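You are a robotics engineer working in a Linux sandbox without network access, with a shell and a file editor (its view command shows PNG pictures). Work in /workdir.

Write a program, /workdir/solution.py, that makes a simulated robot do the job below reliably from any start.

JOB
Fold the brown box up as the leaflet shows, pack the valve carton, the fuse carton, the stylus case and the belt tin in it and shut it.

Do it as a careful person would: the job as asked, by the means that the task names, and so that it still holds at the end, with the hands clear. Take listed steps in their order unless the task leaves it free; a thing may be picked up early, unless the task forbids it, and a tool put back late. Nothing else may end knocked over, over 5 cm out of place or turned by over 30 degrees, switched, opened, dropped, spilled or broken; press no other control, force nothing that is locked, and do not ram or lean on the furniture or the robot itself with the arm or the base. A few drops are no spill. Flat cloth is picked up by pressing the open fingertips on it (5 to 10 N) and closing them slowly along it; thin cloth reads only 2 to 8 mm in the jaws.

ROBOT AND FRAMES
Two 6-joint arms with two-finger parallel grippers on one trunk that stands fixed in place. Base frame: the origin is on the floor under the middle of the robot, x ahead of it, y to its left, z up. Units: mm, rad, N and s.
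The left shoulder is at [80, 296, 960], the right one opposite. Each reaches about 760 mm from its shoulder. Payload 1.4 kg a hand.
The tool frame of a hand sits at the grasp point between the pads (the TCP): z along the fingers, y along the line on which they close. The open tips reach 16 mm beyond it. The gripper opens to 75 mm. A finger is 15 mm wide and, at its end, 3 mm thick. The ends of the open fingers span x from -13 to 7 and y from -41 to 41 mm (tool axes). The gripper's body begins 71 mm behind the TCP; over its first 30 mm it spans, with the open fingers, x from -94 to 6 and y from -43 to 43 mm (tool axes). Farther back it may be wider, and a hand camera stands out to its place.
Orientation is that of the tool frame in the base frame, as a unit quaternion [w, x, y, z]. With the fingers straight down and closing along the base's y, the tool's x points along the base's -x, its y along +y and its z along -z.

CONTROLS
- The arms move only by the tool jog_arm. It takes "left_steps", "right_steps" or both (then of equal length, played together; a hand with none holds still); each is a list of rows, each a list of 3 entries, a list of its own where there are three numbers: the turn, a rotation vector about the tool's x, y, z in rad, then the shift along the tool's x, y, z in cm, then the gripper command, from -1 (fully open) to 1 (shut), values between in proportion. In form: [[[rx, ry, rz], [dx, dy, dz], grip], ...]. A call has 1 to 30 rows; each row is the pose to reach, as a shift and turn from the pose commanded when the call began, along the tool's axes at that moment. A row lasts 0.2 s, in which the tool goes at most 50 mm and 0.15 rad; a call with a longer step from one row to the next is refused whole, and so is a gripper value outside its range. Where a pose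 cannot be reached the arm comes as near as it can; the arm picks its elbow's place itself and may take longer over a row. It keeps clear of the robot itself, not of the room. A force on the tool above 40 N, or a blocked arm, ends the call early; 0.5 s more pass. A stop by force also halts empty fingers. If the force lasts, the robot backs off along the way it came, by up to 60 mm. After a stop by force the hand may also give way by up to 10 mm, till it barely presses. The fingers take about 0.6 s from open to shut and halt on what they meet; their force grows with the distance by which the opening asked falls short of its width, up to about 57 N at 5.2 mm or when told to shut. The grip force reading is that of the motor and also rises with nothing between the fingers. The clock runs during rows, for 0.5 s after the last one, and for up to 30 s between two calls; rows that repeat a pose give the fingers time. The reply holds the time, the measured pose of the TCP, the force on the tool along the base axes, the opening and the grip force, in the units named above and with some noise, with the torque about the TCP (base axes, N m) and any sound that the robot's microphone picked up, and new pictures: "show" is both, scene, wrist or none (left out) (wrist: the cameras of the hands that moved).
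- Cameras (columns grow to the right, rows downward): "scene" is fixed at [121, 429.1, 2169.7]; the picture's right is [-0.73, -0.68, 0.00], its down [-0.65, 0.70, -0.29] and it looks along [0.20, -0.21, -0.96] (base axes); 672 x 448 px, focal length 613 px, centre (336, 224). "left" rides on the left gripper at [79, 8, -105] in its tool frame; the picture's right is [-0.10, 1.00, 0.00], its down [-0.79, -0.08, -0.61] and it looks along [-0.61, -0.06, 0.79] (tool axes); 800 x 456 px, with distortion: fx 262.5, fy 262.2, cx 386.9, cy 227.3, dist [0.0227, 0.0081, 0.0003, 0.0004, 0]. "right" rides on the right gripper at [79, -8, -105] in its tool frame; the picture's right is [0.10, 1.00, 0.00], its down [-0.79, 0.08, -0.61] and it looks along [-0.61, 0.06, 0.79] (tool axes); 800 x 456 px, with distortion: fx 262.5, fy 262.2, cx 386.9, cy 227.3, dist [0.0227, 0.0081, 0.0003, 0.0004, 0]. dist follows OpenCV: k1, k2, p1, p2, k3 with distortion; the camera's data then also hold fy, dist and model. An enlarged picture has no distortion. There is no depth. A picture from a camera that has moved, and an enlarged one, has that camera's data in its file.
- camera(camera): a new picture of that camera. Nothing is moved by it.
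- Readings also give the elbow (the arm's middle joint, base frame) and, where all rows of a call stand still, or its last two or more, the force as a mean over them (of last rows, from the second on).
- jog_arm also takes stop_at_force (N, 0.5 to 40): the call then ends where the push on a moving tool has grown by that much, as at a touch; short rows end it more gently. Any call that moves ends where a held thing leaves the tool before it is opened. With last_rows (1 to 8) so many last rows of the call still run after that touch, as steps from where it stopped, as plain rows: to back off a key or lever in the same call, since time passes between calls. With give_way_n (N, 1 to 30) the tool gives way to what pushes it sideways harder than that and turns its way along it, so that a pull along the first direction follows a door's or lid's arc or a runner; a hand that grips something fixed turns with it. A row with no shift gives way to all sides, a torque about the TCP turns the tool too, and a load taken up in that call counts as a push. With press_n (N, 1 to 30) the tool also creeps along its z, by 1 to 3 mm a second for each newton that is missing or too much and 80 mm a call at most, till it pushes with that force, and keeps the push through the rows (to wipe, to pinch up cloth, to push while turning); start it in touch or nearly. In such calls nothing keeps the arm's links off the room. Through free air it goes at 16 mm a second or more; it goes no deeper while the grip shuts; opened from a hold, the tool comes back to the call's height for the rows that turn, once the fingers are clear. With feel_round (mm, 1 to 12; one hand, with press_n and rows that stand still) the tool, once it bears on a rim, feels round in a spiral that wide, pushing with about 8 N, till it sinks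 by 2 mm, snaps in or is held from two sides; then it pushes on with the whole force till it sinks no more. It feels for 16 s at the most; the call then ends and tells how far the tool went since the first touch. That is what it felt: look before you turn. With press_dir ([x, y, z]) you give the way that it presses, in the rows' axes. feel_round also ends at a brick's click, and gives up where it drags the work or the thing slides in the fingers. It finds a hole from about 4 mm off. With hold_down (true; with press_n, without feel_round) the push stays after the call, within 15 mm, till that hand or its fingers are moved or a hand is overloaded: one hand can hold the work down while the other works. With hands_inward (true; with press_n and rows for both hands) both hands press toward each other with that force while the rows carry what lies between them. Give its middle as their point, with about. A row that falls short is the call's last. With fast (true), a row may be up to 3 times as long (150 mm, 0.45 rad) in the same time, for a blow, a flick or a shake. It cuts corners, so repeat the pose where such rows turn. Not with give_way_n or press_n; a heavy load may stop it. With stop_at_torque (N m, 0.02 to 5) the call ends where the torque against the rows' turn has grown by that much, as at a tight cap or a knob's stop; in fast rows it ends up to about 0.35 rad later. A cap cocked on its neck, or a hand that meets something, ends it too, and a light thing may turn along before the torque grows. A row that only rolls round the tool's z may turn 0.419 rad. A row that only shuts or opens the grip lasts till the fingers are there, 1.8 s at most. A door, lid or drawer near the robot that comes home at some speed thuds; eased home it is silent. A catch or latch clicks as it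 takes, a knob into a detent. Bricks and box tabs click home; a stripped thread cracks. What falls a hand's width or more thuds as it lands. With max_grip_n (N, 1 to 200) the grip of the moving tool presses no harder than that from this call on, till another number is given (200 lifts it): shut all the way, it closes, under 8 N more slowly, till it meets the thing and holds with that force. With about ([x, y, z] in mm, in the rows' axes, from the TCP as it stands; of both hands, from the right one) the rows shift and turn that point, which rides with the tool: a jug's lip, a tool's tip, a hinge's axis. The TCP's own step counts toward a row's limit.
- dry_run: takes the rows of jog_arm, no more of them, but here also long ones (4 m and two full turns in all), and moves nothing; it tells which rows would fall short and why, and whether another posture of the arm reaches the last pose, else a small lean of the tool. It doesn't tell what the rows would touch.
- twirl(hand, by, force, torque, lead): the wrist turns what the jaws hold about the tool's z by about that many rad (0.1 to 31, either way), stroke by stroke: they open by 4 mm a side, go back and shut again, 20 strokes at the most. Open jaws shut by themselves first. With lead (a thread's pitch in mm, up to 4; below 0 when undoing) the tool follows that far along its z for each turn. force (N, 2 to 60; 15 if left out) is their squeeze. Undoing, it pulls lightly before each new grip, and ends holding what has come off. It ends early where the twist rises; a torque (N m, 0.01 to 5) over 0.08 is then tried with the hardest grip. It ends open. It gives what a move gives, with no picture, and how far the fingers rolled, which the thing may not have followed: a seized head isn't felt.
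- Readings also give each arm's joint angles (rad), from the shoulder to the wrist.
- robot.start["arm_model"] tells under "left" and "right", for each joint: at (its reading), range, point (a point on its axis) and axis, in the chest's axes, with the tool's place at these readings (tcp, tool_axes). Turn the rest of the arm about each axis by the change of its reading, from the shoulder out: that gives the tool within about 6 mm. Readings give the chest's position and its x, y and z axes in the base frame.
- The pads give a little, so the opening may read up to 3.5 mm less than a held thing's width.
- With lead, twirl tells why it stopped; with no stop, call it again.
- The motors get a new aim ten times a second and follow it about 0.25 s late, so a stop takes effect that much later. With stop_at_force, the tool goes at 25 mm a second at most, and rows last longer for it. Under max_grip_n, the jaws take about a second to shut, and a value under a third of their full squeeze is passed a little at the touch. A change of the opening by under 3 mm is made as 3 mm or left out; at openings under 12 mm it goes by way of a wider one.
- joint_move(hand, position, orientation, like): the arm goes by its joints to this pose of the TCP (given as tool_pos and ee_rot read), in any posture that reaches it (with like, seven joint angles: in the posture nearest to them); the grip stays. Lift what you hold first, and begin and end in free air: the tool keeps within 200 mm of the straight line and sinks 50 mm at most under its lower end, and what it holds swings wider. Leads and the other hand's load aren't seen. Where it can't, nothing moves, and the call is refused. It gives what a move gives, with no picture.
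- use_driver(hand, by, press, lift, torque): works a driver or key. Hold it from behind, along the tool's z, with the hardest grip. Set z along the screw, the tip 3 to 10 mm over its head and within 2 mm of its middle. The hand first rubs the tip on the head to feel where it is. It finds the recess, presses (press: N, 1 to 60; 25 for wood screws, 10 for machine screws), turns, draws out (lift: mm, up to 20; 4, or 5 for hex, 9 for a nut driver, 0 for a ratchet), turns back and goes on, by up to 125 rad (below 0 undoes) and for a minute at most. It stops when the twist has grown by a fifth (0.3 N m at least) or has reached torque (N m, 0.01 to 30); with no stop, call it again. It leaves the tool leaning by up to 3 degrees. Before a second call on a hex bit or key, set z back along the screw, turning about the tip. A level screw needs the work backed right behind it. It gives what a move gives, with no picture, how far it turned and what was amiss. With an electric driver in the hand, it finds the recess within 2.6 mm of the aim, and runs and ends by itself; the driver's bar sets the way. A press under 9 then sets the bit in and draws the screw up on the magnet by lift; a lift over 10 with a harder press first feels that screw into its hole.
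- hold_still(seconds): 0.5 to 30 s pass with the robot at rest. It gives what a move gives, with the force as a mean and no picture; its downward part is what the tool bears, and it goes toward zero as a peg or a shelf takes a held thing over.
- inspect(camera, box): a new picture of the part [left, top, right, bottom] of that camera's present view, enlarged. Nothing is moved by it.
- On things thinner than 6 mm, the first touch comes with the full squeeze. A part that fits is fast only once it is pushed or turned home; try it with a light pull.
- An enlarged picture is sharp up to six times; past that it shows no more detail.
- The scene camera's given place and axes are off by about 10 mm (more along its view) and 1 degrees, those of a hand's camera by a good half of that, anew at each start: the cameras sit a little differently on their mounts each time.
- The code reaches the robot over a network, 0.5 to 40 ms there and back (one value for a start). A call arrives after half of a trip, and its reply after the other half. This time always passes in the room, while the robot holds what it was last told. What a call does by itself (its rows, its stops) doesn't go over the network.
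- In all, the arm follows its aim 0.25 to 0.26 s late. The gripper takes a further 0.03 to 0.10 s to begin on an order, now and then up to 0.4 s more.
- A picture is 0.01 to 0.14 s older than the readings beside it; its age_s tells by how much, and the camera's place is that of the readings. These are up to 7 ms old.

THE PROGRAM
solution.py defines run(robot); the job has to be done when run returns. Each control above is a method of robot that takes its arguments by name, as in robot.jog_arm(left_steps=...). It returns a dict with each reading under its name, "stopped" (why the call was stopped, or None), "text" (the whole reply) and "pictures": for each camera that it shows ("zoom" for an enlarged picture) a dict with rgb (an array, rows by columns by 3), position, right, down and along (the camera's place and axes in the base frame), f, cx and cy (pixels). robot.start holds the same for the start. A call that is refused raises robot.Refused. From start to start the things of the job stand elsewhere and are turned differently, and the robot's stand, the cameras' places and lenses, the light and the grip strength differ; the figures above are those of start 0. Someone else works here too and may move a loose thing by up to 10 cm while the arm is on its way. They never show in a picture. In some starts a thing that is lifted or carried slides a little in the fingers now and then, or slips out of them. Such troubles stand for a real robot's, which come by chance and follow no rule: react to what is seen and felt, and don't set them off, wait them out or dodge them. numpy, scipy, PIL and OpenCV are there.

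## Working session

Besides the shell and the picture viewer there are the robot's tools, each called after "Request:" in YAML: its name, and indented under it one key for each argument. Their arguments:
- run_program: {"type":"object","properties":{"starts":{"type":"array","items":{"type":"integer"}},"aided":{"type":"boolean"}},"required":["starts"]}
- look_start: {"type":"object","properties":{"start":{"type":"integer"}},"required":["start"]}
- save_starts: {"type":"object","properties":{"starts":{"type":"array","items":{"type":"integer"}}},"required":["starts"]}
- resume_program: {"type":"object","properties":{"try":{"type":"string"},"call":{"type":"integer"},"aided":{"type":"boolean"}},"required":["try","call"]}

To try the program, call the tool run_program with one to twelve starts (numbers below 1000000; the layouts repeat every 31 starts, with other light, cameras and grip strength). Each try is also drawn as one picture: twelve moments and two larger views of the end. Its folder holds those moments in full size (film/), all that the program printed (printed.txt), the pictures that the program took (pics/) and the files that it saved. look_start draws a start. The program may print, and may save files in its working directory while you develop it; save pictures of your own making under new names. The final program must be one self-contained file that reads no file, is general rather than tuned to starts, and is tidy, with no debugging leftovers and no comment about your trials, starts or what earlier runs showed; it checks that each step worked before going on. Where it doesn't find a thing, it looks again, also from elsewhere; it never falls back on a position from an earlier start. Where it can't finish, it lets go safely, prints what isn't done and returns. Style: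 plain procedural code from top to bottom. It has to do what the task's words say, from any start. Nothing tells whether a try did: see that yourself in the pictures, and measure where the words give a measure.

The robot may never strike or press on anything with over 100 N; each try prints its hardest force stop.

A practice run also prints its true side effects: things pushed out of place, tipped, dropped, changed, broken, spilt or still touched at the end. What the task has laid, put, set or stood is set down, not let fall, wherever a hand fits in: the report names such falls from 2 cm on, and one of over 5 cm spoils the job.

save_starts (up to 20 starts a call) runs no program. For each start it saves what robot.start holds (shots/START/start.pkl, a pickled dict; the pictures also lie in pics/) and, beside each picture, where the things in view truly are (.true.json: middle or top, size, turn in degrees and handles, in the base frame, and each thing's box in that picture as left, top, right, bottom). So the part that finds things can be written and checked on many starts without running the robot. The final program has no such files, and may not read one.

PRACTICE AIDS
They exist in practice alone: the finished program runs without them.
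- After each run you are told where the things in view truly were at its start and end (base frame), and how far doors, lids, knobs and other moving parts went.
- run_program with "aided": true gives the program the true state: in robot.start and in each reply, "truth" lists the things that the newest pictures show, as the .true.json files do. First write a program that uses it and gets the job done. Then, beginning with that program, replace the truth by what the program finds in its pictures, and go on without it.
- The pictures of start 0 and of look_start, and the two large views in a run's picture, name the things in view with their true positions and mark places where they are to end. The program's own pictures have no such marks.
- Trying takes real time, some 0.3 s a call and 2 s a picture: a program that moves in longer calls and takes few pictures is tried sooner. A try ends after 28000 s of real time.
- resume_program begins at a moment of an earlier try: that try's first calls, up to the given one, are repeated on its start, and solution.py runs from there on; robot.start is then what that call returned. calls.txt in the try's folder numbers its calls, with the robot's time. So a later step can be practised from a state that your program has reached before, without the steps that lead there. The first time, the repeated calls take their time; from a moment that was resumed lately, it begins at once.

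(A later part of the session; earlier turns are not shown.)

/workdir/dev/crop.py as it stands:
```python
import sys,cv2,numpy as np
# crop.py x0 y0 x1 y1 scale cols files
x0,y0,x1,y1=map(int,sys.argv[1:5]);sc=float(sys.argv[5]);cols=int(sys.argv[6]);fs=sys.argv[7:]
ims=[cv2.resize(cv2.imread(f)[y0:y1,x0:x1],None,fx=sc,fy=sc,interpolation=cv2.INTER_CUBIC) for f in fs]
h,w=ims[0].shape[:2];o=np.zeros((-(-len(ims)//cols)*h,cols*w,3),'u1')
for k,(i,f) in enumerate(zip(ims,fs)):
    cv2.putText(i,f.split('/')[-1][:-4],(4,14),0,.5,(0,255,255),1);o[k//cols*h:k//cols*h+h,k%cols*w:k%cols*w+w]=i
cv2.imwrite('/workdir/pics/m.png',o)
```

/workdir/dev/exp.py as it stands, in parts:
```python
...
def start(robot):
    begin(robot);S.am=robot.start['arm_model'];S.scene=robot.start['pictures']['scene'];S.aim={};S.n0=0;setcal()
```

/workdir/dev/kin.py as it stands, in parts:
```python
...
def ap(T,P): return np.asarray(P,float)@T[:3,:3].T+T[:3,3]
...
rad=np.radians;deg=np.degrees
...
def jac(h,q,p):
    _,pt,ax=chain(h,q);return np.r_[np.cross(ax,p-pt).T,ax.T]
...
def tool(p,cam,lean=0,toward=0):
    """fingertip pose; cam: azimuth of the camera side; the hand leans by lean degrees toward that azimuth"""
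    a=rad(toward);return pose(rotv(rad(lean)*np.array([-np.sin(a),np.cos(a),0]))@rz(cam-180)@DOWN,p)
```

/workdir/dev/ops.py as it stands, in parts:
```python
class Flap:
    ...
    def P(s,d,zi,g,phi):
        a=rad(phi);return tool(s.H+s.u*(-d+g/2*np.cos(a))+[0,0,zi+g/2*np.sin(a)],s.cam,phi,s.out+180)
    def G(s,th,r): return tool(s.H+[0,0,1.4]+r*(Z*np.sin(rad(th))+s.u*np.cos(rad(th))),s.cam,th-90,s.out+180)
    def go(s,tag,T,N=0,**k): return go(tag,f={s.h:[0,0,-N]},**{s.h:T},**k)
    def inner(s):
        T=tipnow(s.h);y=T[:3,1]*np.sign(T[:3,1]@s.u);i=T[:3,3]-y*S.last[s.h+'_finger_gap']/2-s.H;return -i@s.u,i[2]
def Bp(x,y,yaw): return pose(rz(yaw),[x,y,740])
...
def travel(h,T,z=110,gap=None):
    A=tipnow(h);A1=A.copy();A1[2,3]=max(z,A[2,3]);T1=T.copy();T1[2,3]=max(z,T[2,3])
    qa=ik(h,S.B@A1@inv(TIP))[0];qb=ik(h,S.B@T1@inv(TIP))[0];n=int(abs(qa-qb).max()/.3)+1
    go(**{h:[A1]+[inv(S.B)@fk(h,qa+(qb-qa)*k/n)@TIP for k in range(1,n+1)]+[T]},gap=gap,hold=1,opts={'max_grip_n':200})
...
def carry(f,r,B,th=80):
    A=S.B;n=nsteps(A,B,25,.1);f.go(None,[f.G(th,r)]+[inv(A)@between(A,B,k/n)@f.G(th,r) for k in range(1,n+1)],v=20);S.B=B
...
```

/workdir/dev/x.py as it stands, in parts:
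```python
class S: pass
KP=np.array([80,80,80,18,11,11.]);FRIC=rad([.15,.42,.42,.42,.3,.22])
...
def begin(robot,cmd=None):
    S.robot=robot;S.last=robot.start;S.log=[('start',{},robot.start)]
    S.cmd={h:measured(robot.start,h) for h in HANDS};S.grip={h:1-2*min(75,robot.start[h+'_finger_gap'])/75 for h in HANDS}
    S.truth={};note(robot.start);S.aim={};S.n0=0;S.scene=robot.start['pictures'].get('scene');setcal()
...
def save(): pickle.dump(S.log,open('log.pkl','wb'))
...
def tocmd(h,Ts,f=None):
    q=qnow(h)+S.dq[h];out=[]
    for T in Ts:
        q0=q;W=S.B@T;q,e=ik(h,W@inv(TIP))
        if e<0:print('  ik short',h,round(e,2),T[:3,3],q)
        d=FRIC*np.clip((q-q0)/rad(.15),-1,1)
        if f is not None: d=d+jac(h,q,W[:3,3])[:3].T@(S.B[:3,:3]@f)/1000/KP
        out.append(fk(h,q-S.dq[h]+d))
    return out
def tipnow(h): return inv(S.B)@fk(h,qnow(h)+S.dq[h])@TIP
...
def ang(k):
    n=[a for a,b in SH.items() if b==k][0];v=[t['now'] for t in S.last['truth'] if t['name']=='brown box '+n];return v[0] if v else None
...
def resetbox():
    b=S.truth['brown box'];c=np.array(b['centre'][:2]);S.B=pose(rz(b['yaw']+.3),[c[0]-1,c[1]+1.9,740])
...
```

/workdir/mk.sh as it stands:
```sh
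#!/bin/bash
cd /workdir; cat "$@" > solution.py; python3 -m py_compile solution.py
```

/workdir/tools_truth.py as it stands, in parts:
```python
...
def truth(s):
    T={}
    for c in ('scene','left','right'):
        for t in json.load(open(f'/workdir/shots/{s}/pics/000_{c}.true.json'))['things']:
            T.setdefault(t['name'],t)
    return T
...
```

Request:
run_program:
  starts: [2]
  aided: true

```text
start 2: the program crashed; ended at 95 s after 39 calls; force stops 0; side effects: none; picture: runs/017_start2/film.png
truly, at the start (base frame, mm): brown box middle [432.0, 160.0, 741.0], turned 8.0 degrees; valve carton middle [302.0, -117.0, 762.0], turned -84.0 degrees; brown box inside top [432.0, 162.0, 743.0], turned 8.0 degrees; fuse carton middle [371.0, -142.0, 762.0], turned -99.0 degrees; stylus case middle [442.0, -107.0, 760.0], turned -78.0 degrees; belt tin middle [516.0, -137.0, 759.0], turned -90.0 degrees; brown box left side middle [313.0, 143.0, 741.0], turned to 0.0 degrees (shut 90.0, open 0.0); brown box left front ear middle [327.0, 49.0, 741.0], turned to -0.0 degrees (shut 90.0, open 0.0); brown box left back ear middle [300.0, 235.0, 741.0], turned to 0.0 degrees (shut 90.0, open 0.0); brown box front wall middle [446.0, 68.0, 741.0], turned to -0.0 degrees (shut 90.0, open 0.0); brown box wall top middle [449.0, 40.0, 741.0], turned to -0.0 degrees (shut 90.0, open 0.0); brown box back wall middle [419.0, 252.0, 741.0], turned to -0.0 degrees (shut 90.0, open 0.0); brown box inner wall middle [453.0, 14.0, 741.0], turned to -0.0 degrees (shut 90.0, open 0.0); brown box left lid wing middle [298.0, 327.0, 741.0], turned to 0.0 degrees (shut 90.0, open 0.0); putty tin middle [520.0, -375.0, 757.0], turned -100.0 degrees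; brown box lid middle [407.0, 339.0, 741.0], turned to -0.0 degrees (shut 90.0, open 0.0)
truly, at the end (base frame, mm): brown box middle [297.0, 166.0, 742.0], turned 8.0 degrees; valve carton middle [302.0, -117.0, 762.0], turned -84.0 degrees; brown box inside top [297.0, 168.0, 743.0], turned 8.0 degrees; fuse carton middle [371.0, -142.0, 762.0], turned -99.0 degrees; stylus case middle [442.0, -107.0, 760.0], turned -78.0 degrees; belt tin middle [516.0, -137.0, 759.0], turned -90.0 degrees; brown box right side middle [414.0, 182.0, 753.0], turned to 28.5 degrees (shut 90.0, open 0.0); brown box right front ear middle [427.0, 88.0, 753.0], turned to 0.2 degrees (shut 90.0, open 0.0); brown box right back ear middle [401.0, 274.0, 753.0], turned to 0.5 degrees (shut 90.0, open 0.0); brown box front wall middle [310.0, 74.0, 742.0], turned to 0.1 degrees (shut 90.0, open 0.0); brown box wall top middle [314.0, 46.0, 742.0], turned to -0.0 degrees (shut 90.0, open 0.0); brown box right lid wing middle [381.0, 363.0, 742.0], turned to 0.2 degrees (shut 90.0, open 0.0); box leaflet middle [778.0, 85.0, 873.0], turned -88.0 degrees; brown box inner wall middle [317.0, 20.0, 742.0], turned to -0.0 degrees (shut 90.0, open 0.0); brown box back wall middle [284.0, 258.0, 742.0], turned to -0.0 degrees (shut 90.0, open 0.0); order board middle [416.0, -127.0, 745.0], turned -90.0 degrees
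truly, parts that move: brown box left side turns from 90 (shut) to 0 (open) degrees: 0 at the start, 0 to 137 on the way, 76 at the end; brown box left front ear turns from 90 (shut) to 0 (open) degrees: -0 at the start, -2.6 to -0 on the way, -1.1 at the end; brown box left back ear turns from 90 (shut) to 0 (open) degrees: 0 at the start, -2.6 to 0.1 on the way, -1.1 at the end; brown box front wall turns from 90 (shut) to 0 (open) degrees: -0 at the start, -0 to 0.2 on the way, 0.1 at the end; brown box wall top turns from 90 (shut) to 0 (open) degrees: -0 at the start, -0 to -0 on the way, -0 at the end; brown box back wall turns from 90 (shut) to 0 (open) degrees: -0 at the start, -0.4 to 0.5 on the way, -0 at the end; brown box inner wall turns from 90 (shut) to 0 (open) degrees: -0 at the start, -0 to -0 on the way, -0 at the end; brown box left lid wing turns from 90 (shut) to 0 (open) degrees: 0 at the start, 0 to 0 on the way, 0 at the end
#5 tilt L d[ 2.5  1.9 -4.8] F[ 3 -3 13] g42.2/0 LS10 box430,159,741,y8,t0
#10 shut L d[6.5 0.5 4.8] F[0 1 0] g2.2/50 LS63 box445,159,742,y8,t0
#12 fold L d[1.6 0.1 4.7] F[-1  0  2] g1.9/50 LS136 LF-2 LB-2 box356,163,742,y9,t0
#14 fold L d[-0.8  0.6  4.4] F[-2  1  1] g1.9/50 LS137 LF-3 LB-3 box353,163,742,y10,t0
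#16 fold L d[-1.   0.8  4.8] F[-2  0  2] g1.9/50 LS137 LF-3 LB-3 box353,163,742,y9,t0
#20 off L d[ 0.4 -1.6  1.4] F[ 0 -4 -1] g30.0/0 LS77 LF-1 LB-1 box351,164,741,y10,t0
#25 tilt L d[-4.1 -2.5 -3.9] F[ 2  0 19] g46.6/0 LS76 RS11 box352,163,741,y10,t0
#30 shut L d[-2.7  2.3  1.9] F[ 2 -1  0] g3.3/50 LS76 RS35 box323,167,746,y9,t3
  stopped: stopped in row 10 (left hand): the held thing left the tool; the commanded pose is now the measured one
#31 fold L d[5.8 0.9 6.5] F[2 0 0] g0.0/39 LS76 RS28 box297,166,742,y8,t0
#33 fold L d[-0.9  0.9 -0.8] F[2 0 3] g0.0/39 LS76 RS28 box297,166,742,y8,t0
#35 fold L d[-1.1  2.1 -1.1] F[0 0 0] g0.0/38 LS76 RS28 box297,166,742,y8,t0
  ik short left -0.13 [104.    0.   36.5] [ 0.3  1.4  0.2  1.7  1.5 -1.2]
  ik short left -0.3 [110.2   0.   65.9] [ 0.3  1.4  0.2  1.7  1.5 -1.2]
   left hand out of reach, approached as far as the arm can row 2 (row 2: joint 4 at its end (1 is at the shoulder); short by 8.0 mm and 0.0 rad)
Traceback (most recent call last):
  File "solution.py", line 176, in run
    fold(Flap('RS',[96.5,0],0,48,90),None,Bp(410,170,0))
    ~~~~^^^^^^^^^^^^^^^^^^^^^^^^^^^^^^^^^^^^^^^^^^^^^^^^
  File "solution.py", line 169, in fold
    f.go('off',f.G(78,r+30),v=15);resetbox()
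    ~~~~^^^^^^^^^^^^^^^^^^^^^^^^^
  File "solution.py", line 130, in go
    def go(s,tag,T,N=0,**k): return go(tag,f={s.h:[0,0,-N]},**{s.h:T},**k)
                                    ~~^^^^^^^^^^^^^^^^^^^^^^^^^^^^^^^^^^^^
  File "solution.py", line 109, in go
    r=move(**k)
  File "solution.py", line 82, in move
    if any('out of reach' in kk for kk in r):save();raise RuntimeError('short')
                                                    ^^^^^^^^^^^^^^^^^^^^^^^^^^^
RuntimeError: short
```

```bash
cd /workdir; cat > dev/res.py <<'E'
import sys,pickle,numpy as np
L=pickle.load(open(f'/workdir/runs/{sys.argv[1]}/log.pkl','rb'));n=int(sys.argv[2]);n0=int(sys.argv[3]) if len(sys.argv)>3 else 0
c=L[n-n0][1];sc=pickle.load(open(f"/workdir/shots/{sys.argv[1].split('start')[1]}/start.pkl",'rb'))['pictures']['scene']
b=[t for _,_,r in L[:n-n0+1] for t in r.get('truth',[]) if t['name']=='brown box'][-1]
open('/workdir/dev/resume.py','w').write(f"""def resume(robot):
    begin(robot);S.n0={n};S.truth.setdefault('brown box',{b!r});resetbox();S.scene={ {k:(np.asarray(v).tolist()) for k,v in sc.items() if k in ('position','right','down','along','f','cx','cy')}!r}
    S.scene={{k:np.array(v) for k,v in S.scene.items()}};S.scene['rgb']=np.zeros((448,672,3))
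    S.cmd={{'left':np.array({c['left'].tolist()}),'right':np.array({c['right'].tolist()})}}
""")
E
python3 dev/res.py 017_start2 20; cat > dev/e8.py <<'E'
def pinch2(f,grip,N,tilts,g0=75):
    L=f.L;t0=ang(f.key) or 0;c0=L*np.cos(rad(t0));s0=L*np.sin(rad(t0));d=g0-c0-6
    f.go(None,f.P(d,14,g0,-2.5),gap=g0,v=10,hold=2)
    f.go(None,f.P(d,3,g0,-2.5),N,v=3,hold=2);d,z=f.inner();z+=1;print('land',f.inner())
    f.go('pinch',f.P(d,z,c0+d,-2.5),N,gap=0,v=1,hold=4,opts={'max_grip_n':grip});d,_=f.inner();print(f.inner());p0=-2.5
    for tilt in tilts:
        path=[]
        for phi in np.linspace(p0,tilt,4)[1:]:
            ths=rad(np.arange(t0,120,.25));a=rad(phi+2.5)
            th=ths[np.argmin(abs(L*np.sin(ths)*np.cos(a)-(d+L*np.cos(ths))*np.sin(a)-s0))]
            g=(d+L*np.cos(th))*np.cos(a)+L*np.sin(th)*np.sin(a);path.append(f.P(d,z,g,phi))
        f.go(f'tilt{tilt} th{deg(th):.0f}',path,N,v=5);p0=tilt;print('    ',np.array(f.inner()))
    f.go('open',f.P(20,z+12,75,tilt),gap=75,v=10,hold=1);resetbox()
def run(robot):
    resume(robot)
    try:
        f=Flap('RS',[96.5,0],0,48,90);travel('left',f.P(20,30,75,-2.5),gap=75)
        pinch2(f,8,20,[8,16,24,32]);pinch2(f,8,20,[10,20,30])
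        f=Flap('LW',[-92.2,195],180,41,90)
        f=Flap('RW',[92.2,195],0,41,90);travel('left',f.P(20,30,75,-2.5),gap=75)
        pinch2(f,6,18,[8,16,24,32],68);pinch2(f,6,18,[10,20,30],68)
        f=Flap('FL',[0,246],90,40,180);travel('left',f.P(20,30,75,-2.5),gap=75)
        pinch2(f,9,22,[8,16,24,32],68);pinch2(f,9,22,[10,20,30],68)
    finally: save()
E
./mk.sh dev/kin.py dev/x.py dev/ops.py dev/resume.py dev/e8.py
```

```text
(no output)
```

Request:
resume_program:
  try: "017_start2"
  call: 20
  aided: true

```text
start 2: the program crashed; ended at 135 s after 35 calls; force stops 0; side effects: none; picture: runs/018_start2/film.png
truly, at the start (base frame, mm): brown box middle [432.0, 160.0, 741.0], turned 8.0 degrees; valve carton middle [302.0, -117.0, 762.0], turned -84.0 degrees; brown box inside top [432.0, 162.0, 743.0], turned 8.0 degrees; fuse carton middle [371.0, -142.0, 762.0], turned -99.0 degrees; stylus case middle [442.0, -107.0, 760.0], turned -78.0 degrees; belt tin middle [516.0, -137.0, 759.0], turned -90.0 degrees; brown box left side middle [313.0, 143.0, 741.0], turned to 0.0 degrees (shut 90.0, open 0.0); brown box left front ear middle [327.0, 49.0, 741.0], turned to -0.0 degrees (shut 90.0, open 0.0); brown box left back ear middle [300.0, 235.0, 741.0], turned to 0.0 degrees (shut 90.0, open 0.0); brown box front wall middle [446.0, 68.0, 741.0], turned to -0.0 degrees (shut 90.0, open 0.0); brown box wall top middle [449.0, 40.0, 741.0], turned to -0.0 degrees (shut 90.0, open 0.0); brown box back wall middle [419.0, 252.0, 741.0], turned to -0.0 degrees (shut 90.0, open 0.0); brown box inner wall middle [453.0, 14.0, 741.0], turned to -0.0 degrees (shut 90.0, open 0.0); brown box left lid wing middle [298.0, 327.0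, 741.0], turned to 0.0 degrees (shut 90.0, open 0.0); putty tin middle [520.0, -375.0, 757.0], turned -100.0 degrees; brown box lid middle [407.0, 339.0, 741.0], turned to -0.0 degrees (shut 90.0, open 0.0)
truly, at the end (base frame, mm): brown box middle [329.0, 162.0, 742.0], turned 14.0 degrees; valve carton middle [302.0, -117.0, 762.0], turned -84.0 degrees; brown box inside top [329.0, 163.0, 743.0], turned 14.0 degrees; fuse carton middle [371.0, -142.0, 762.0], turned -99.0 degrees; stylus case middle [442.0, -107.0, 760.0], turned -78.0 degrees; belt tin middle [516.0, -137.0, 759.0], turned -90.0 degrees; brown box lid flap middle [264.0, 418.0, 742.0], turned to 0.3 degrees (shut 90.0, open 0.0); brown box lid middle [285.0, 337.0, 741.0], turned to 0.0 degrees (shut 90.0, open 0.0); brown box right lid wing middle [390.0, 367.0, 746.0], turned to 14.8 degrees (shut 90.0, open 0.0); brown box left lid wing middle [177.0, 313.0, 742.0], turned to 0.0 degrees (shut 90.0, open 0.0); brown box back wall middle [306.0, 252.0, 742.0], turned to -0.0 degrees (shut 90.0, open 0.0); brown box left back ear middle [207.0, 226.0, 765.0], turned to -1.1 degrees (shut 90.0, open 0.0); brown box right back ear middle [423.0, 281.0, 744.0], turned to 0.5 degrees (shut 90.0, open 0.0); brown box left side middle [230.0, 137.0, 765.0], turned to 75.9 degrees (shut 90.0, open 0.0); brown box right side middle [446.0, 191.0, 744.0], turned to 5.1 degrees (shut 90.0, open 0.0); putty tin middle [520.0, -375.0, 757.0], turned -100.0 degrees
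truly, parts that move: brown box left side turns from 90 (shut) to 0 (open) degrees: 0 at the start, 0 to 137 on the way, 75.9 at the end; brown box left front ear turns from 90 (shut) to 0 (open) degrees: -0 at the start, -2.6 to -0 on the way, -1.1 at the end; brown box left back ear turns from 90 (shut) to 0 (open) degrees: 0 at the start, -2.6 to 0.1 on the way, -1.1 at the end; brown box front wall turns from 90 (shut) to 0 (open) degrees: -0 at the start, -0 to 0.2 on the way, 0.1 at the end; brown box wall top turns from 90 (shut) to 0 (open) degrees: -0 at the start, -0 to -0 on the way, -0 at the end; brown box back wall turns from 90 (shut) to 0 (open) degrees: -0 at the start, -0.4 to 0.5 on the way, -0 at the end; brown box inner wall turns from 90 (shut) to 0 (open) degrees: -0 at the start, -0 to -0 on the way, -0 at the end; brown box left lid wing turns from 90 (shut) to 0 (open) degrees: 0 at the start, 0 to 0 on the way, 0 at the end
2))
#40 pinch L d[ 1.7 -3.4 -2.1] F[ 3 -1 16] g54.0/6 LS76 RS5 LB-1 RW1 box339,168,742,y9,t0
(np.float64(19.539456310668243), np.float64(-0.36219128978204007))
#41 tilt8 th16 L d[-11.6  -3.4  -4. ] F[ 2 -1 18] g32.9/0 LS76 RS5 LB-1 box340,168,742,y9,t0
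     [17.8  0.7]
#42 tilt16 th28 L d[-19.3  -3.1  -7.1] F[-1  0 19] g11.1/0 LS76 RS5 LB-1 box341,168,742,y9,t0
     [15.9  2.1]
#43 tilt24 th39 L d[-23.3  -3.4 -12.3] F[-2 -1 17] g0.0/10 LS76 RS5 LB-1 box342,169,742,y9,t0
     [16.5  1.6]
#44 tilt32 th51 L d[-20.1  -3.6 -14.6] F[-3 -1 19] g0.0/10 LS76 RS5 LB-1 box342,169,742,y9,t0
     [16.1  2.3]
#45 open L d[1.6 0.7 1.4] F[-1  0  0] g74.7/0 LS76 RS5 LB-1 box339,167,742,y11,t0
land (np.float64(28.962567336325307), np.float64(1.2895343663390677))
#48 pinch L d[ 3.7 -2.8 -1.5] F[ 4  0 15] g55.1/8 LS76 RS5 LB-1 RW2 box339,167,742,y11,t0
(np.float64(17.893600763952534), np.float64(0.10265727837724592))
#49 tilt10 th18 L d[-1.3 -3.2 -1.4] F[ 1 -2 18] g54.4/5 LS76 RS5 LB-1 RW18 box339,167,742,y11,t0
     [17.3  1.3]
#50 tilt20 th32 L d[-1.6 -3.6 -1.9] F[ 2  0 18] g48.5/5 LS76 RS5 LB-1 RW31 box338,167,742,y11,t0
     [15.6  1.8]
#51 tilt30 th46 L d[-1.3 -5.4 -3.7] F[3 1 6] g35.5/0 LS76 RS5 LB-1 RW15 box333,165,742,y11,t0
     [10.7  3.4]
#52 open L d[1.7 0.7 2. ] F[1 0 0] g74.7/0 LS76 RS5 LB-1 RW15 box329,162,742,y14,t0
   left hand out of reach, approached as far as the arm can row 9 (row 9: the arm would meet the robot's body; short by 3.0 mm and 0.0 rad)
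Traceback (most recent call last):
  File "solution.py", line 198, in run
    pinch2(f,9,22,[8,16,24,32],68);pinch2(f,9,22,[10,20,30],68)
    ~~~~~~^^^^^^^^^^^^^^^^^^^^^^^^
  File "solution.py", line 179, in pinch2
    f.go(None,f.P(d,3,g0,-2.5),N,v=3,hold=2);d,z=f.inner();z+=1;print('land',f.inner())
    ~~~~^^^^^^^^^^^^^^^^^^^^^^^^^^^^^^^^^^^^
  File "solution.py", line 130, in go
    def go(s,tag,T,N=0,**k): return go(tag,f={s.h:[0,0,-N]},**{s.h:T},**k)
                                    ~~^^^^^^^^^^^^^^^^^^^^^^^^^^^^^^^^^^^^
  File "solution.py", line 109, in go
    r=move(**k)
  File "solution.py", line 82, in move
    if any('out of reach' in kk for kk in r):save();raise RuntimeError('short')
                                                    ^^^^^^^^^^^^^^^^^^^^^^^^^^^
RuntimeError: short
```

```bash
cd /workdir; sed -e 's/np.float64//g' runs/018_start2/printed.txt | cut -c1-130 | head -24
```

```text
land ((28.085499335266462), (0.4188976573508163))
#24 pinch L d[ 3.4 -0.4 -2.2] F[ 3 -2 18] g63.3/9 LS77 RS1 box351,164,741,y10,t0
((18.343162847890426), (-1.3886270151048885))
#25 tilt8 th15 L d[-1.9 -1.8 -2.9] F[ 4 -1 19] g62.9/6 LS77 RS13 box351,164,741,y10,t0
     [18.9 -0.9]
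#26 tilt16 th26 L d[-9.8  0.2 -6. ] F[ 2 -2 18] g36.6/0 LS76 RS4 box351,164,741,y10,t0
     [14.7 -0. ]
#27 tilt24 th36 L d[-18.1  -1.2 -11.7] F[ 1 -1 17] g12.6/0 LS76 RS4 box353,164,741,y10,t0
     [13.3  0.5]
#28 tilt32 th47 L d[-19.1  -1.2 -16.4] F[-3 -2 18] g0.0/0 LS76 RS4 box355,164,741,y10,t0
     [11.2  1.4]
#29 open L d[0.6 2.  2.1] F[ 0  0 -1] g74.4/0 LS76 RS4 box345,165,741,y10,t0
land ((27.530342423294), (0.21909854230789394))
#32 pinch L d[ 3.2 -0.9 -1.8] F[ 4 -2 17] g63.3/9 LS76 RS6 box346,165,741,y10,t0
((18.26177846625299), (-1.3395358137189803))
#33 tilt10 th22 L d[-1.4 -1.6 -2.3] F[ 4 -1 19] g62.5/6 LS76 RS18 box346,165,741,y10,t0
     [18.4 -0.6]
#34 tilt20 th36 L d[-5.6 -2.3 -4.2] F[ 1 -1 20] g46.6/0 LS76 RS5 box345,165,741,y10,t0
     [16.   0.3]
#35 tilt30 th49 L d[-11.6  -1.3 -10. ] F[ 0 -4 16] g24.4/0 LS76 RS5 box346,165,741,y10,t0
     [14.1  0.9]
#36 open L d[1.6 2.3 1.5] F[ 1  0 -2] g75.1/0 LS76 RS5 box339,167,741,y9,t0
land ((29.422835025433685), (1.2313532508484912))
#40 pinch L d[ 1.7 -3.4 -2.1] F[ 3 -1 16] g54.0/6 LS76 RS5 LB-1 RW1 box339,168,742,y9,t0
```

View /workdir/runs/018_start2/film.png

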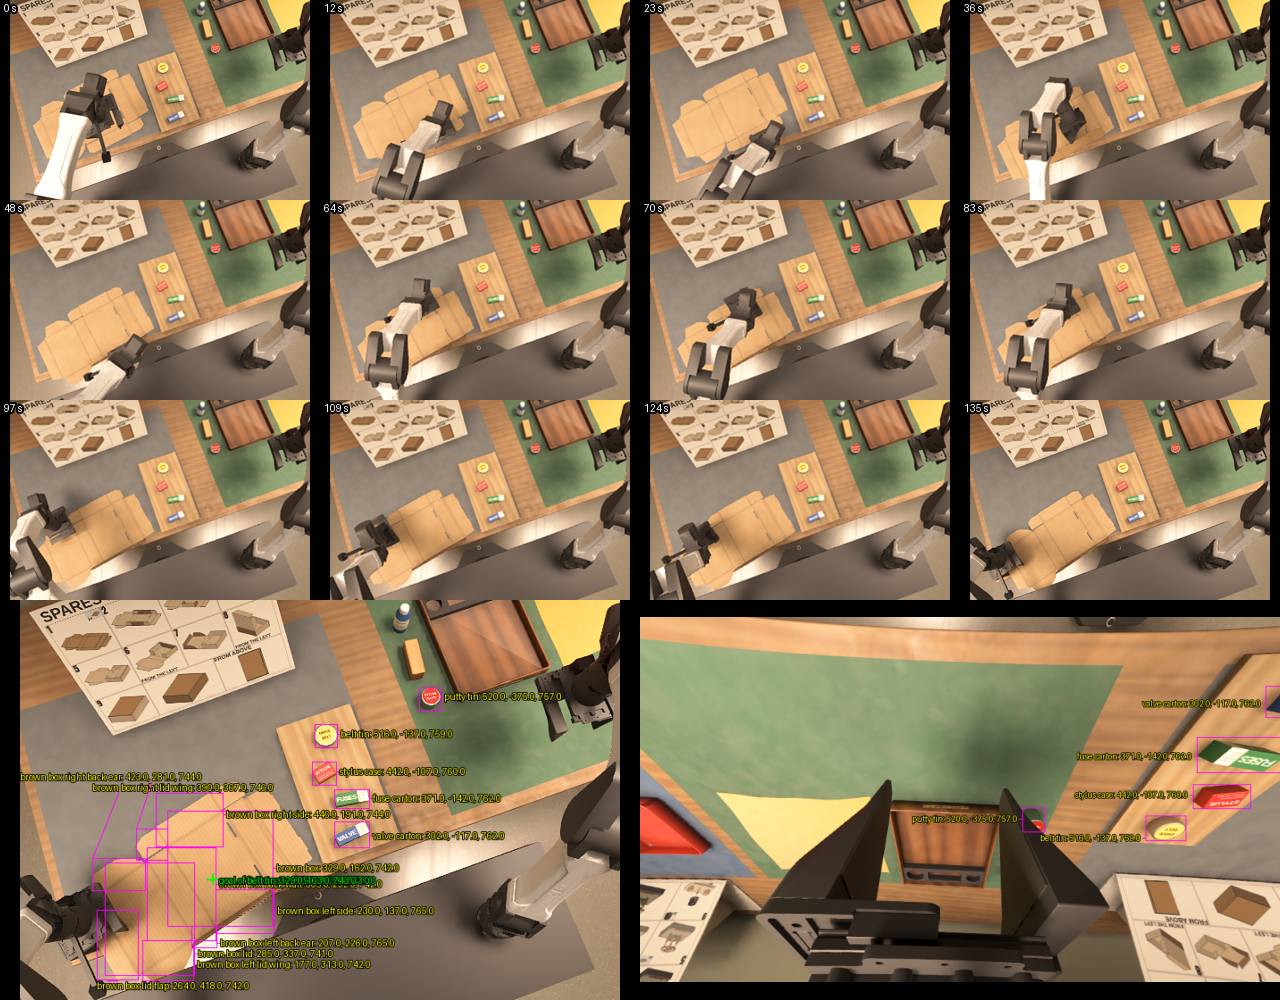

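```bash
cd /workdir; cat >> dev/ops.py <<'E'
def land(f,d,g,N,z0=9,show=None):
    f.go(None,f.P(d,z0,g,-2.5),gap=g,v=8,hold=2,show=show)
    f.go(None,f.P(d,2,g,-2.5),2,v=2.5,hold=1,show=show)
    f.go(None,f.P(d,2,g,-2.5),N,v=6,hold=1,show=show);d,z=f.inner();return d,z+1
def clutch(f,tilt=32,N=15,n=6,show=None):
    L=f.L;g0=min(75,L+32);d0=g0-L-7
    travel(f.h,f.P(d0,30,g0,-2.5),gap=g0)
    d,z=land(f,d0,g0,N,show=show);print(f.key,'land',round(d,1),round(z,1))
    d1=d0-3;f.go('pinch',f.P(d1,z,L+d1,-2.5),N,gap=L+d1,v=3,hold=0,show=show);print('  ',np.array(f.inner()))
    path=[];gs=[]
    for phi,d in zip(np.linspace(-2.5,tilt,n+1)[1:],np.linspace(d1,2,n+1)[1:]):
        a=rad(phi+2.5);th=a+np.arcsin(d*np.sin(a)/L);g=d*np.cos(a)+L*np.cos(th-a);path.append(f.P(d,z,g,phi));gs.append(g)
    f.go('tilt',path,N,gap=gs,v=45,show=show);print('  ',np.array(f.inner()))
    f.go('open',f.P(15,z+14,75,tilt),gap=75,v=20,hold=1);resetbox()
def vface(f,N=6):
    t0=ang(f.key) or 12;L=f.L;c=L*np.cos(rad(t0));a=L*np.sin(rad(t0));g0=c+16
    f.go(None,f.P(9,25,g0,-2.5),gap=g0,v=20)
    d,z=land(f,9,g0,N,z0=12);path=[];gs=[]
    for g in (c+4,c-4,c-14,c-22,14,9,5,0):
        th=max(rad(t0),np.arctan2(a,max(g-2,0)));e=f.H+f.u*L*np.cos(th)+Z*(L*np.sin(th)-a)
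        path.append(tool(e-f.u*g/2,f.cam));gs.append(g)
    f.go('shut',path,N,gap=gs,v=8,hold=2);r=tipnow(f.h)[2,3]-1.4;print('   r',round(r,1));return r
E
cat > dev/e8.py <<'E'
def run(robot):
    begin(robot)
    try:
        f=Flap('LS',[-96.5,0],180,48,90);clutch(f,show='wrist');r=vface(f);carry(f,r,Bp(370,170,5),90);f.go(None,f.G(80,r),gap=30,hold=2);f.go('off',f.G(80,r+30),v=15);resetbox()
        f=Flap('RS',[96.5,0],0,48,90);clutch(f,38);r=vface(f);carry(f,r,Bp(410,170,0),90);f.go(None,f.G(90,r),gap=30,hold=2);f.go('off',f.G(90,r+30),v=15);resetbox()
        f=Flap('FL',[0,246],90,40,180);clutch(f,38,N=12);r=vface(f);carry(f,r,Bp(400,170,0),90);f.go(None,f.G(80,r),gap=30,hold=2);f.go('off',f.G(80,r+30),v=15);resetbox()
        f=Flap('LW',[-92.2,195],180,41,90);clutch(f,32,N=20);r=vface(f);carry(f,r,Bp(380,170,0),90);f.go(None,f.G(80,r),gap=30,hold=2);f.go('off',f.G(80,r+30),v=15);resetbox()
    finally: save()
E
./mk.sh dev/kin.py dev/x.py dev/ops.py dev/e8.py
```

```text
(no output)
```

Request:
run_program:
  starts: [2]
  aided: true

```text
start 2: the program ran to its end; ended at 113 s after 60 calls; force stops 0; side effects: none; picture: runs/019_start2/film.png
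truly, at the start (base frame, mm): brown box middle [432.0, 160.0, 741.0], turned 8.0 degrees; valve carton middle [302.0, -117.0, 762.0], turned -84.0 degrees; brown box inside top [432.0, 162.0, 743.0], turned 8.0 degrees; fuse carton middle [371.0, -142.0, 762.0], turned -99.0 degrees; stylus case middle [442.0, -107.0, 760.0], turned -78.0 degrees; belt tin middle [516.0, -137.0, 759.0], turned -90.0 degrees; brown box left side middle [313.0, 143.0, 741.0], turned to 0.0 degrees (shut 90.0, open 0.0); brown box left front ear middle [327.0, 49.0, 741.0], turned to -0.0 degrees (shut 90.0, open 0.0); brown box left back ear middle [300.0, 235.0, 741.0], turned to 0.0 degrees (shut 90.0, open 0.0); brown box front wall middle [446.0, 68.0, 741.0], turned to -0.0 degrees (shut 90.0, open 0.0); brown box wall top middle [449.0, 40.0, 741.0], turned to -0.0 degrees (shut 90.0, open 0.0); brown box back wall middle [419.0, 252.0, 741.0], turned to -0.0 degrees (shut 90.0, open 0.0); brown box inner wall middle [453.0, 14.0, 741.0], turned to -0.0 degrees (shut 90.0, open 0.0); brown box left lid wing middle [298.0, 327.0, 741.0], turned to 0.0 degrees (shut 90.0, open 0.0); putty tin middle [520.0, -375.0, 757.0], turned -100.0 degrees; brown box lid middle [407.0, 339.0, 741.0], turned to -0.0 degrees (shut 90.0, open 0.0)
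truly, at the end (base frame, mm): brown box middle [444.0, 148.0, 742.0], turned 6.0 degrees; valve carton middle [302.0, -117.0, 762.0], turned -84.0 degrees; brown box inside top [444.0, 150.0, 743.0], turned 6.0 degrees; fuse carton middle [371.0, -142.0, 762.0], turned -99.0 degrees; stylus case middle [442.0, -107.0, 760.0], turned -78.0 degrees; belt tin middle [516.0, -137.0, 759.0], turned -90.0 degrees; brown box left lid wing middle [315.0, 319.0, 742.0], turned to -0.1 degrees (shut 90.0, open 0.0); brown box left back ear middle [314.0, 227.0, 742.0], turned to 0.5 degrees (shut 90.0, open 0.0); brown box lid flap middle [415.0, 411.0, 742.0], turned to 0.6 degrees (shut 90.0, open 0.0); brown box lid middle [424.0, 328.0, 742.0], turned to 0.0 degrees (shut 90.0, open 0.0); brown box back wall middle [434.0, 241.0, 742.0], turned to -0.0 degrees (shut 90.0, open 0.0); brown box left side middle [325.0, 135.0, 742.0], turned to 0.3 degrees (shut 90.0, open 0.0); brown box right lid wing middle [533.0, 343.0, 742.0], turned to 0.3 degrees (shut 90.0, open 0.0); brown box right back ear middle [554.0, 253.0, 742.0], turned to 0.5 degrees (shut 90.0, open 0.0); putty tin middle [520.0, -375.0, 757.0], turned -100.0 degrees; brown box left front ear middle [335.0, 40.0, 742.0], turned to 0.6 degrees (shut 90.0, open 0.0)
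truly, parts that move: brown box left side turns from 90 (shut) to 0 (open) degrees: 0 at the start, -0.1 to 0.3 on the way, 0.3 at the end; brown box left front ear turns from 90 (shut) to 0 (open) degrees: -0 at the start, -0 to 1.3 on the way, 0.6 at the end; brown box left back ear turns from 90 (shut) to 0 (open) degrees: 0 at the start, 0 to 0.5 on the way, 0.5 at the end; brown box front wall turns from 90 (shut) to 0 (open) degrees: -0 at the start, -0 to 0.2 on the way, 0.2 at the end; brown box wall top turns from 90 (shut) to 0 (open) degrees: -0 at the start, -0 to -0 on the way, 0 at the end; brown box back wall turns from 90 (shut) to 0 (open) degrees: -0 at the start, -0.4 to 0.1 on the way, -0 at the end; brown box inner wall turns from 90 (shut) to 0 (open) degrees: -0 at the start, -0 to -0 on the way, -0 at the end; brown box left lid wing turns from 90 (shut) to 0 (open) degrees: 0 at the start, -0.1 to 0.9 on the way, -0.1 at the end
 ik short left -0.17 [114.    0.   28.4] [ 0.3  1.4  0.2  1.5  1.6 -1.1]
  ik short left -0.13 [114.    0.    7.4] [ 0.3  1.5  0.2  1.5  1.6 -1.1]
  ik short left -0.12 [114.    0.    0.4] [ 0.3  1.5  0.2  1.4  1.6 -1.1]
  ik short left -0.12 [114.    0.    0.4] [ 0.3  1.5  0.2  1.4  1.6 -1.1]
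RS land 22.4 0.8
  ik short left -0.09 [112.    0.   -0.7] [ 0.3  1.5  0.2  1.4  1.6 -1.1]
#20 pinch L d[ 0.9  0.8 -3.9] F[-1  1 14] g64.8/0 RF1 box444,162,742,y8,t0
   [16.  -3.5]
#21 tilt L d[-18.5   4.1  -6.9] F[-5 -3 21] g47.7/0 RF1 box446,162,741,y9,t0
   [20.7 -4.3]
#22 open L d[1.3 0.8 1.7] F[ 1 -1  0] g74.7/0 RF1 box445,162,742,y9,t0
  ik short left -0.23 [119.5   0.   23.6] [ 0.3  1.5  0.2  1.5  1.6 -1.1]
  ik short left -0.21 [119.5   0.   10.6] [ 0.3  1.5  0.2  1.5  1.6 -1.1]
  ik short left -0.2 [119.5   0.    0.6] [ 0.3  1.5  0.2  1.4  1.6 -1.1]
  ik short left -0.2 [119.5   0.    0.6] [ 0.3  1.5  0.2  1.4  1.6 -1.1]
  ik short left -0.03 [118.5   0.    0. ] [ 0.3  1.4  0.4  1.3  1.6 -1.1]
  ik short left -0.08 [122.5   0.    0. ] [ 0.3  1.5  0.2  1.4  1.6 -1.1]
  ik short left -0.15 [127.5   0.    0. ] [ 0.3  1.5  0.2  1.4  1.6 -1.1]
  ik short left -0.21 [131.5   0.    0.1] [ 0.3  1.5  0.2  1.4  1.6 -1.1]
  ik short left -0.29 [137.5   0.    0.3] [ 0.3  1.5  0.2  1.4  1.6 -1.1]
  ik short left -0.33 [140.    0.    0.5] [ 0.3  1.5  0.2  1.4  1.6 -1.1]
  ik short left -0.36 [142.    0.    1.3] [ 0.3  1.5  0.2  1.4  1.6 -1.1]
#27 shut L d[-11.6   3.  -23.4] F[ 3 -1  0] g0.0/35 RF1 RB1 box441,162,741,y8,t0
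   r 23.1
#30 off L d[0.9 0.3 0.2] F[-1  1 -2] g30.0/0 RF1 RB1 box441,162,741,y8,t0
FL land 24.9 2.4
#35 pinch L d[-1.6  1.5 -2. ] F[ 0  2 10] g63.6/6 RB1 box441,163,742,y8,t0
   [21.3  0.1]
#36 tilt L d[ -1.5 -11.9  -2.5] F[-2 -1 13] g40.7/0 RB1 FL1 box442,160,742,y8,t0
   [14.2  1. ]
#37 open L d[2.4 1.8 2.8] F[ 1  0 -1] g74.7/0 RB1 FL1 box442,160,742,y8,t0
#42 shut L d[ -7.1  -1.7 -12.4] F[1 1 0] g0.0/37 RB1 box441,150,742,y8,t0
   r 25.2
#45 off L d[ 0.2 -0.4  0.8] F[ 4  2 -2] g30.0/0 RB1 box441,150,742,y8,t0
LW land 21.2 2.6
#50 pinch L d[-2.9 -0.3 -0.5] F[-7  0 21] g63.3/0 LF1 RB1 box440,150,742,y8,t0
   [19.3  1.8]
#51 tilt L d[10.   0.  -3.1] F[-1  1 15] g42.5/0 LF1 LW1 FL1 box441,149,742,y7,t0
   [12.3  0.2]
#52 open L d[-5.2  0.9  0.3] F[ 2 -1 -1] g75.1/0 LF1 LW1 FL1 box441,149,742,y7,t0
#57 shut L d[-5.4 -0.1 -4.4] F[0 0 0] g0.0/39 LF1 FL1 box444,148,742,y6,t0
   r 34.5
#60 off L d[1.1 0.  0.8] F[ 1 -1 -2] g30.0/0 LF1 FL1 box444,148,742,y6,t0
```

```bash
cd /workdir; head -9 runs/019_start2/printed.txt | cut -c1-130; ls runs/019_start2/pics; python3 dev/crop.py 200 100 600 400 1.3 3 $(ls runs/019_start2/pics/*left.png | tail -5)
```

```text
LS land 16.6 2.6
#5 pinch L d[-2.8  2.1 -0.8] F[-2  0 13] g65.9/4  box430,159,741,y8,t0
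   [14.6  1.5]
#6 tilt L d[ 3.3  3.2 -2.4] F[-4  2 11] g49.6/0  box432,159,741,y8,t0
   [5.4 0.5]
#7 open L d[-1.7 -0.7  2.6] F[-2  1  0] g75.1/0  box432,159,741,y8,t0
#12 shut L d[-3.2  2.9 -8.2] F[ 0  0 -1] g0.0/36 LF1 box445,162,742,y8,t0
   r 38.4
#15 off L d[-0.4 -0.8  0.6] F[ 0  1 -1] g30.0/0 LF1 box445,162,742,y8,t0
000_left.json
000_left.png
000_right.json
000_right.png
000_scene.json
000_scene.png
002_left.json
002_left.png
004_left.json
004_left.png
005_left.json
005_left.png
006_left.json
006_left.png
007_left.json
007_left.png
```

View /workdir/pics/m.png

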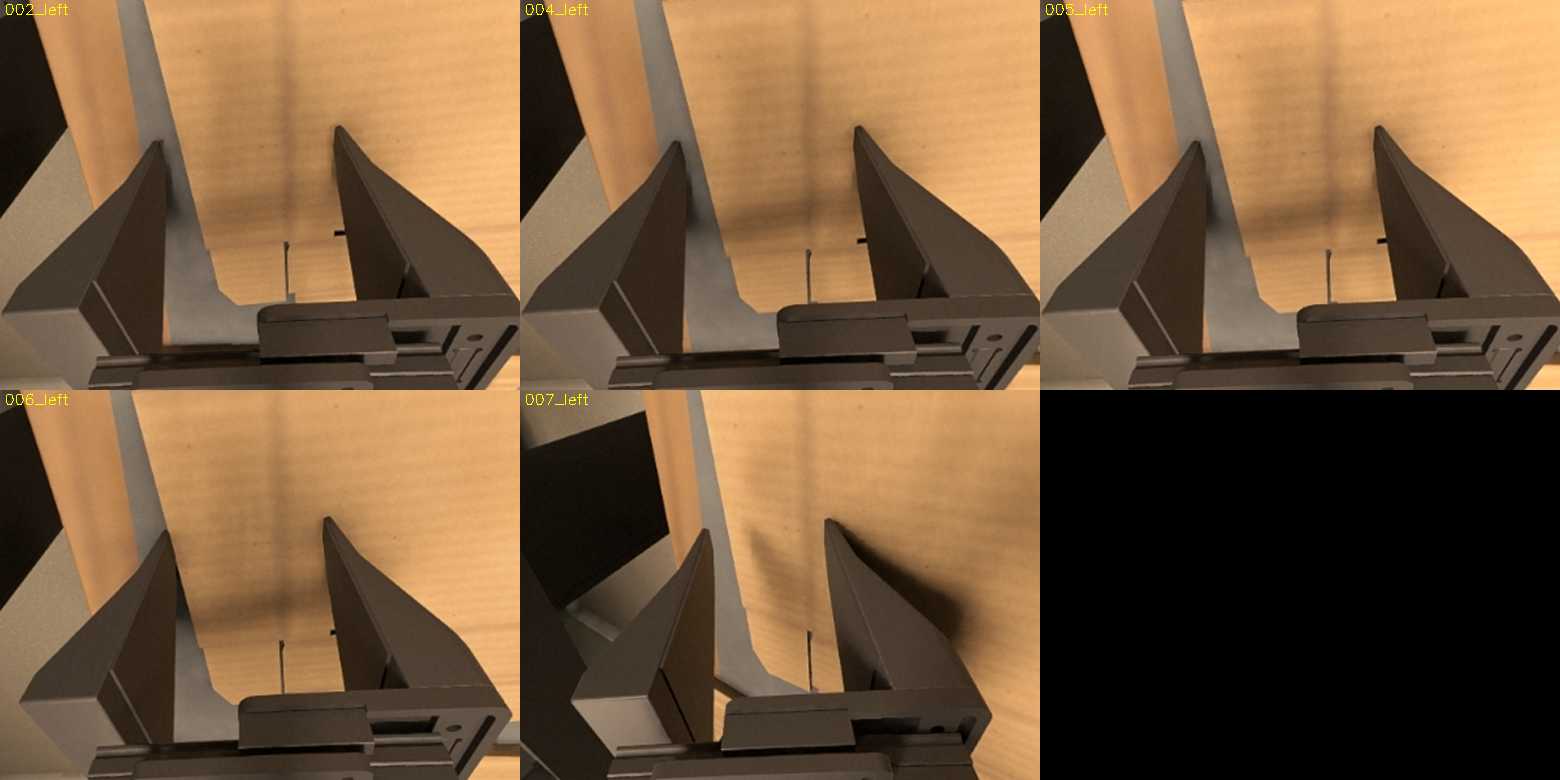

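```bash
cd /workdir; python3 - <<'E'
s=open('dev/x.py').read()
s=s.replace("""        if f is not None: d=d+jac(h,q,W[:3,3])[:3].T@(S.B[:3,:3]@f)/1000/KP""","""        if f is not None: d=d+jac(h,q,ap(W,f[3:6]) if len(f)>3 else W[:3,3])[:3].T@(S.B[:3,:3]@f[:3])/1000/KP""")
s=s.replace("if e<0:print('  ik short',h,round(e,2),T[:3,3],q)","if e<-.02:raise RuntimeError(f'ik short {h} {e:.2f} {T[:3,3]} {q}')")
open('dev/x.py','w').write(s)
s=open('dev/ops.py').read()
s=s.replace("def go(s,tag,T,N=0,**k): return go(tag,f={s.h:[0,0,-N]},**{s.h:T},**k)","""def go(s,tag,T,N=0,at=0,push=0,**k):
        y=np.sign(s.P(0,0,0,0)[:3,1]@s.u);return go(tag,f={s.h:np.r_[-N*Z-push*s.u,0,-y*at,0]},**{s.h:T},**k)""")
a=s.index('def land');b=s.index('def vface')
s=s[:a]+'''def land(f,d,g,N,z0=9,at=0):
    f.go(None,f.P(d,z0,g,-2.5),gap=g,v=8,hold=2)
    f.go(None,f.P(d,2,g,-2.5),2,v=2.5,hold=1)
    f.go(None,f.P(d,2,g,-2.5),N,at,v=6,hold=1);d,z=f.inner();return d,z+1
def clutch(f,tilt=32,N=15,n=5,show=None,push=2):
    L=f.L;g0=min(75,L+34);d0=g0-L-5
    travel(f.h,f.P(d0,30,g0,-2.5),gap=g0)
    d,z=land(f,d0,g0,N,at=14);print(f.key,'land',round(d,1),round(z,1))
    d1=d0-5;f.go('pinch',f.P(d1,z,L+d1,-2.5),N,14,push,gap=L+d1,v=3,hold=2,show=show);print('  ',np.array(f.inner()))
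    path=[];gs=[]
    for phi,d in zip(np.linspace(-2.5,tilt,n+1)[1:],np.linspace(d1,1,n+1)[1:]):
        a=rad(phi+2.5);th=a+np.arcsin(d*np.sin(a)/L);g=d*np.cos(a)+L*np.cos(th-a);path.append(f.P(d,z,g,phi));gs.append(g)
    f.go('tilt',path,N,25,push,gap=gs,v=45,show=show);print('  ',np.array(f.inner()))
    f.go('open',f.P(15,z+14,75,tilt),gap=75,v=20,hold=1);resetbox()
'''+s[b:]
open('dev/ops.py','w').write(s)
E
cat > dev/e8.py <<'E'
def run(robot):
    begin(robot)
    try:
        f=Flap('FL',[0,246],90,40,180);clutch(f,36,N=15)
        f=Flap('LW',[-92.2,195],180,41,90);clutch(f,30,N=20)
        f=Flap('LS',[-96.5,0],180,48,90);clutch(f,28,show='wrist');r=vface(f);carry(f,r,Bp(350,170,5),90);f.go(None,f.G(80,r),gap=30,hold=2);f.go('off',f.G(80,r+30),v=15);resetbox()
        f=Flap('RS',[96.5,0],0,48,90);clutch(f,38);r=vface(f)
    finally: save()
E
./mk.sh dev/kin.py dev/x.py dev/ops.py dev/e8.py
```

```text
(no output)
```

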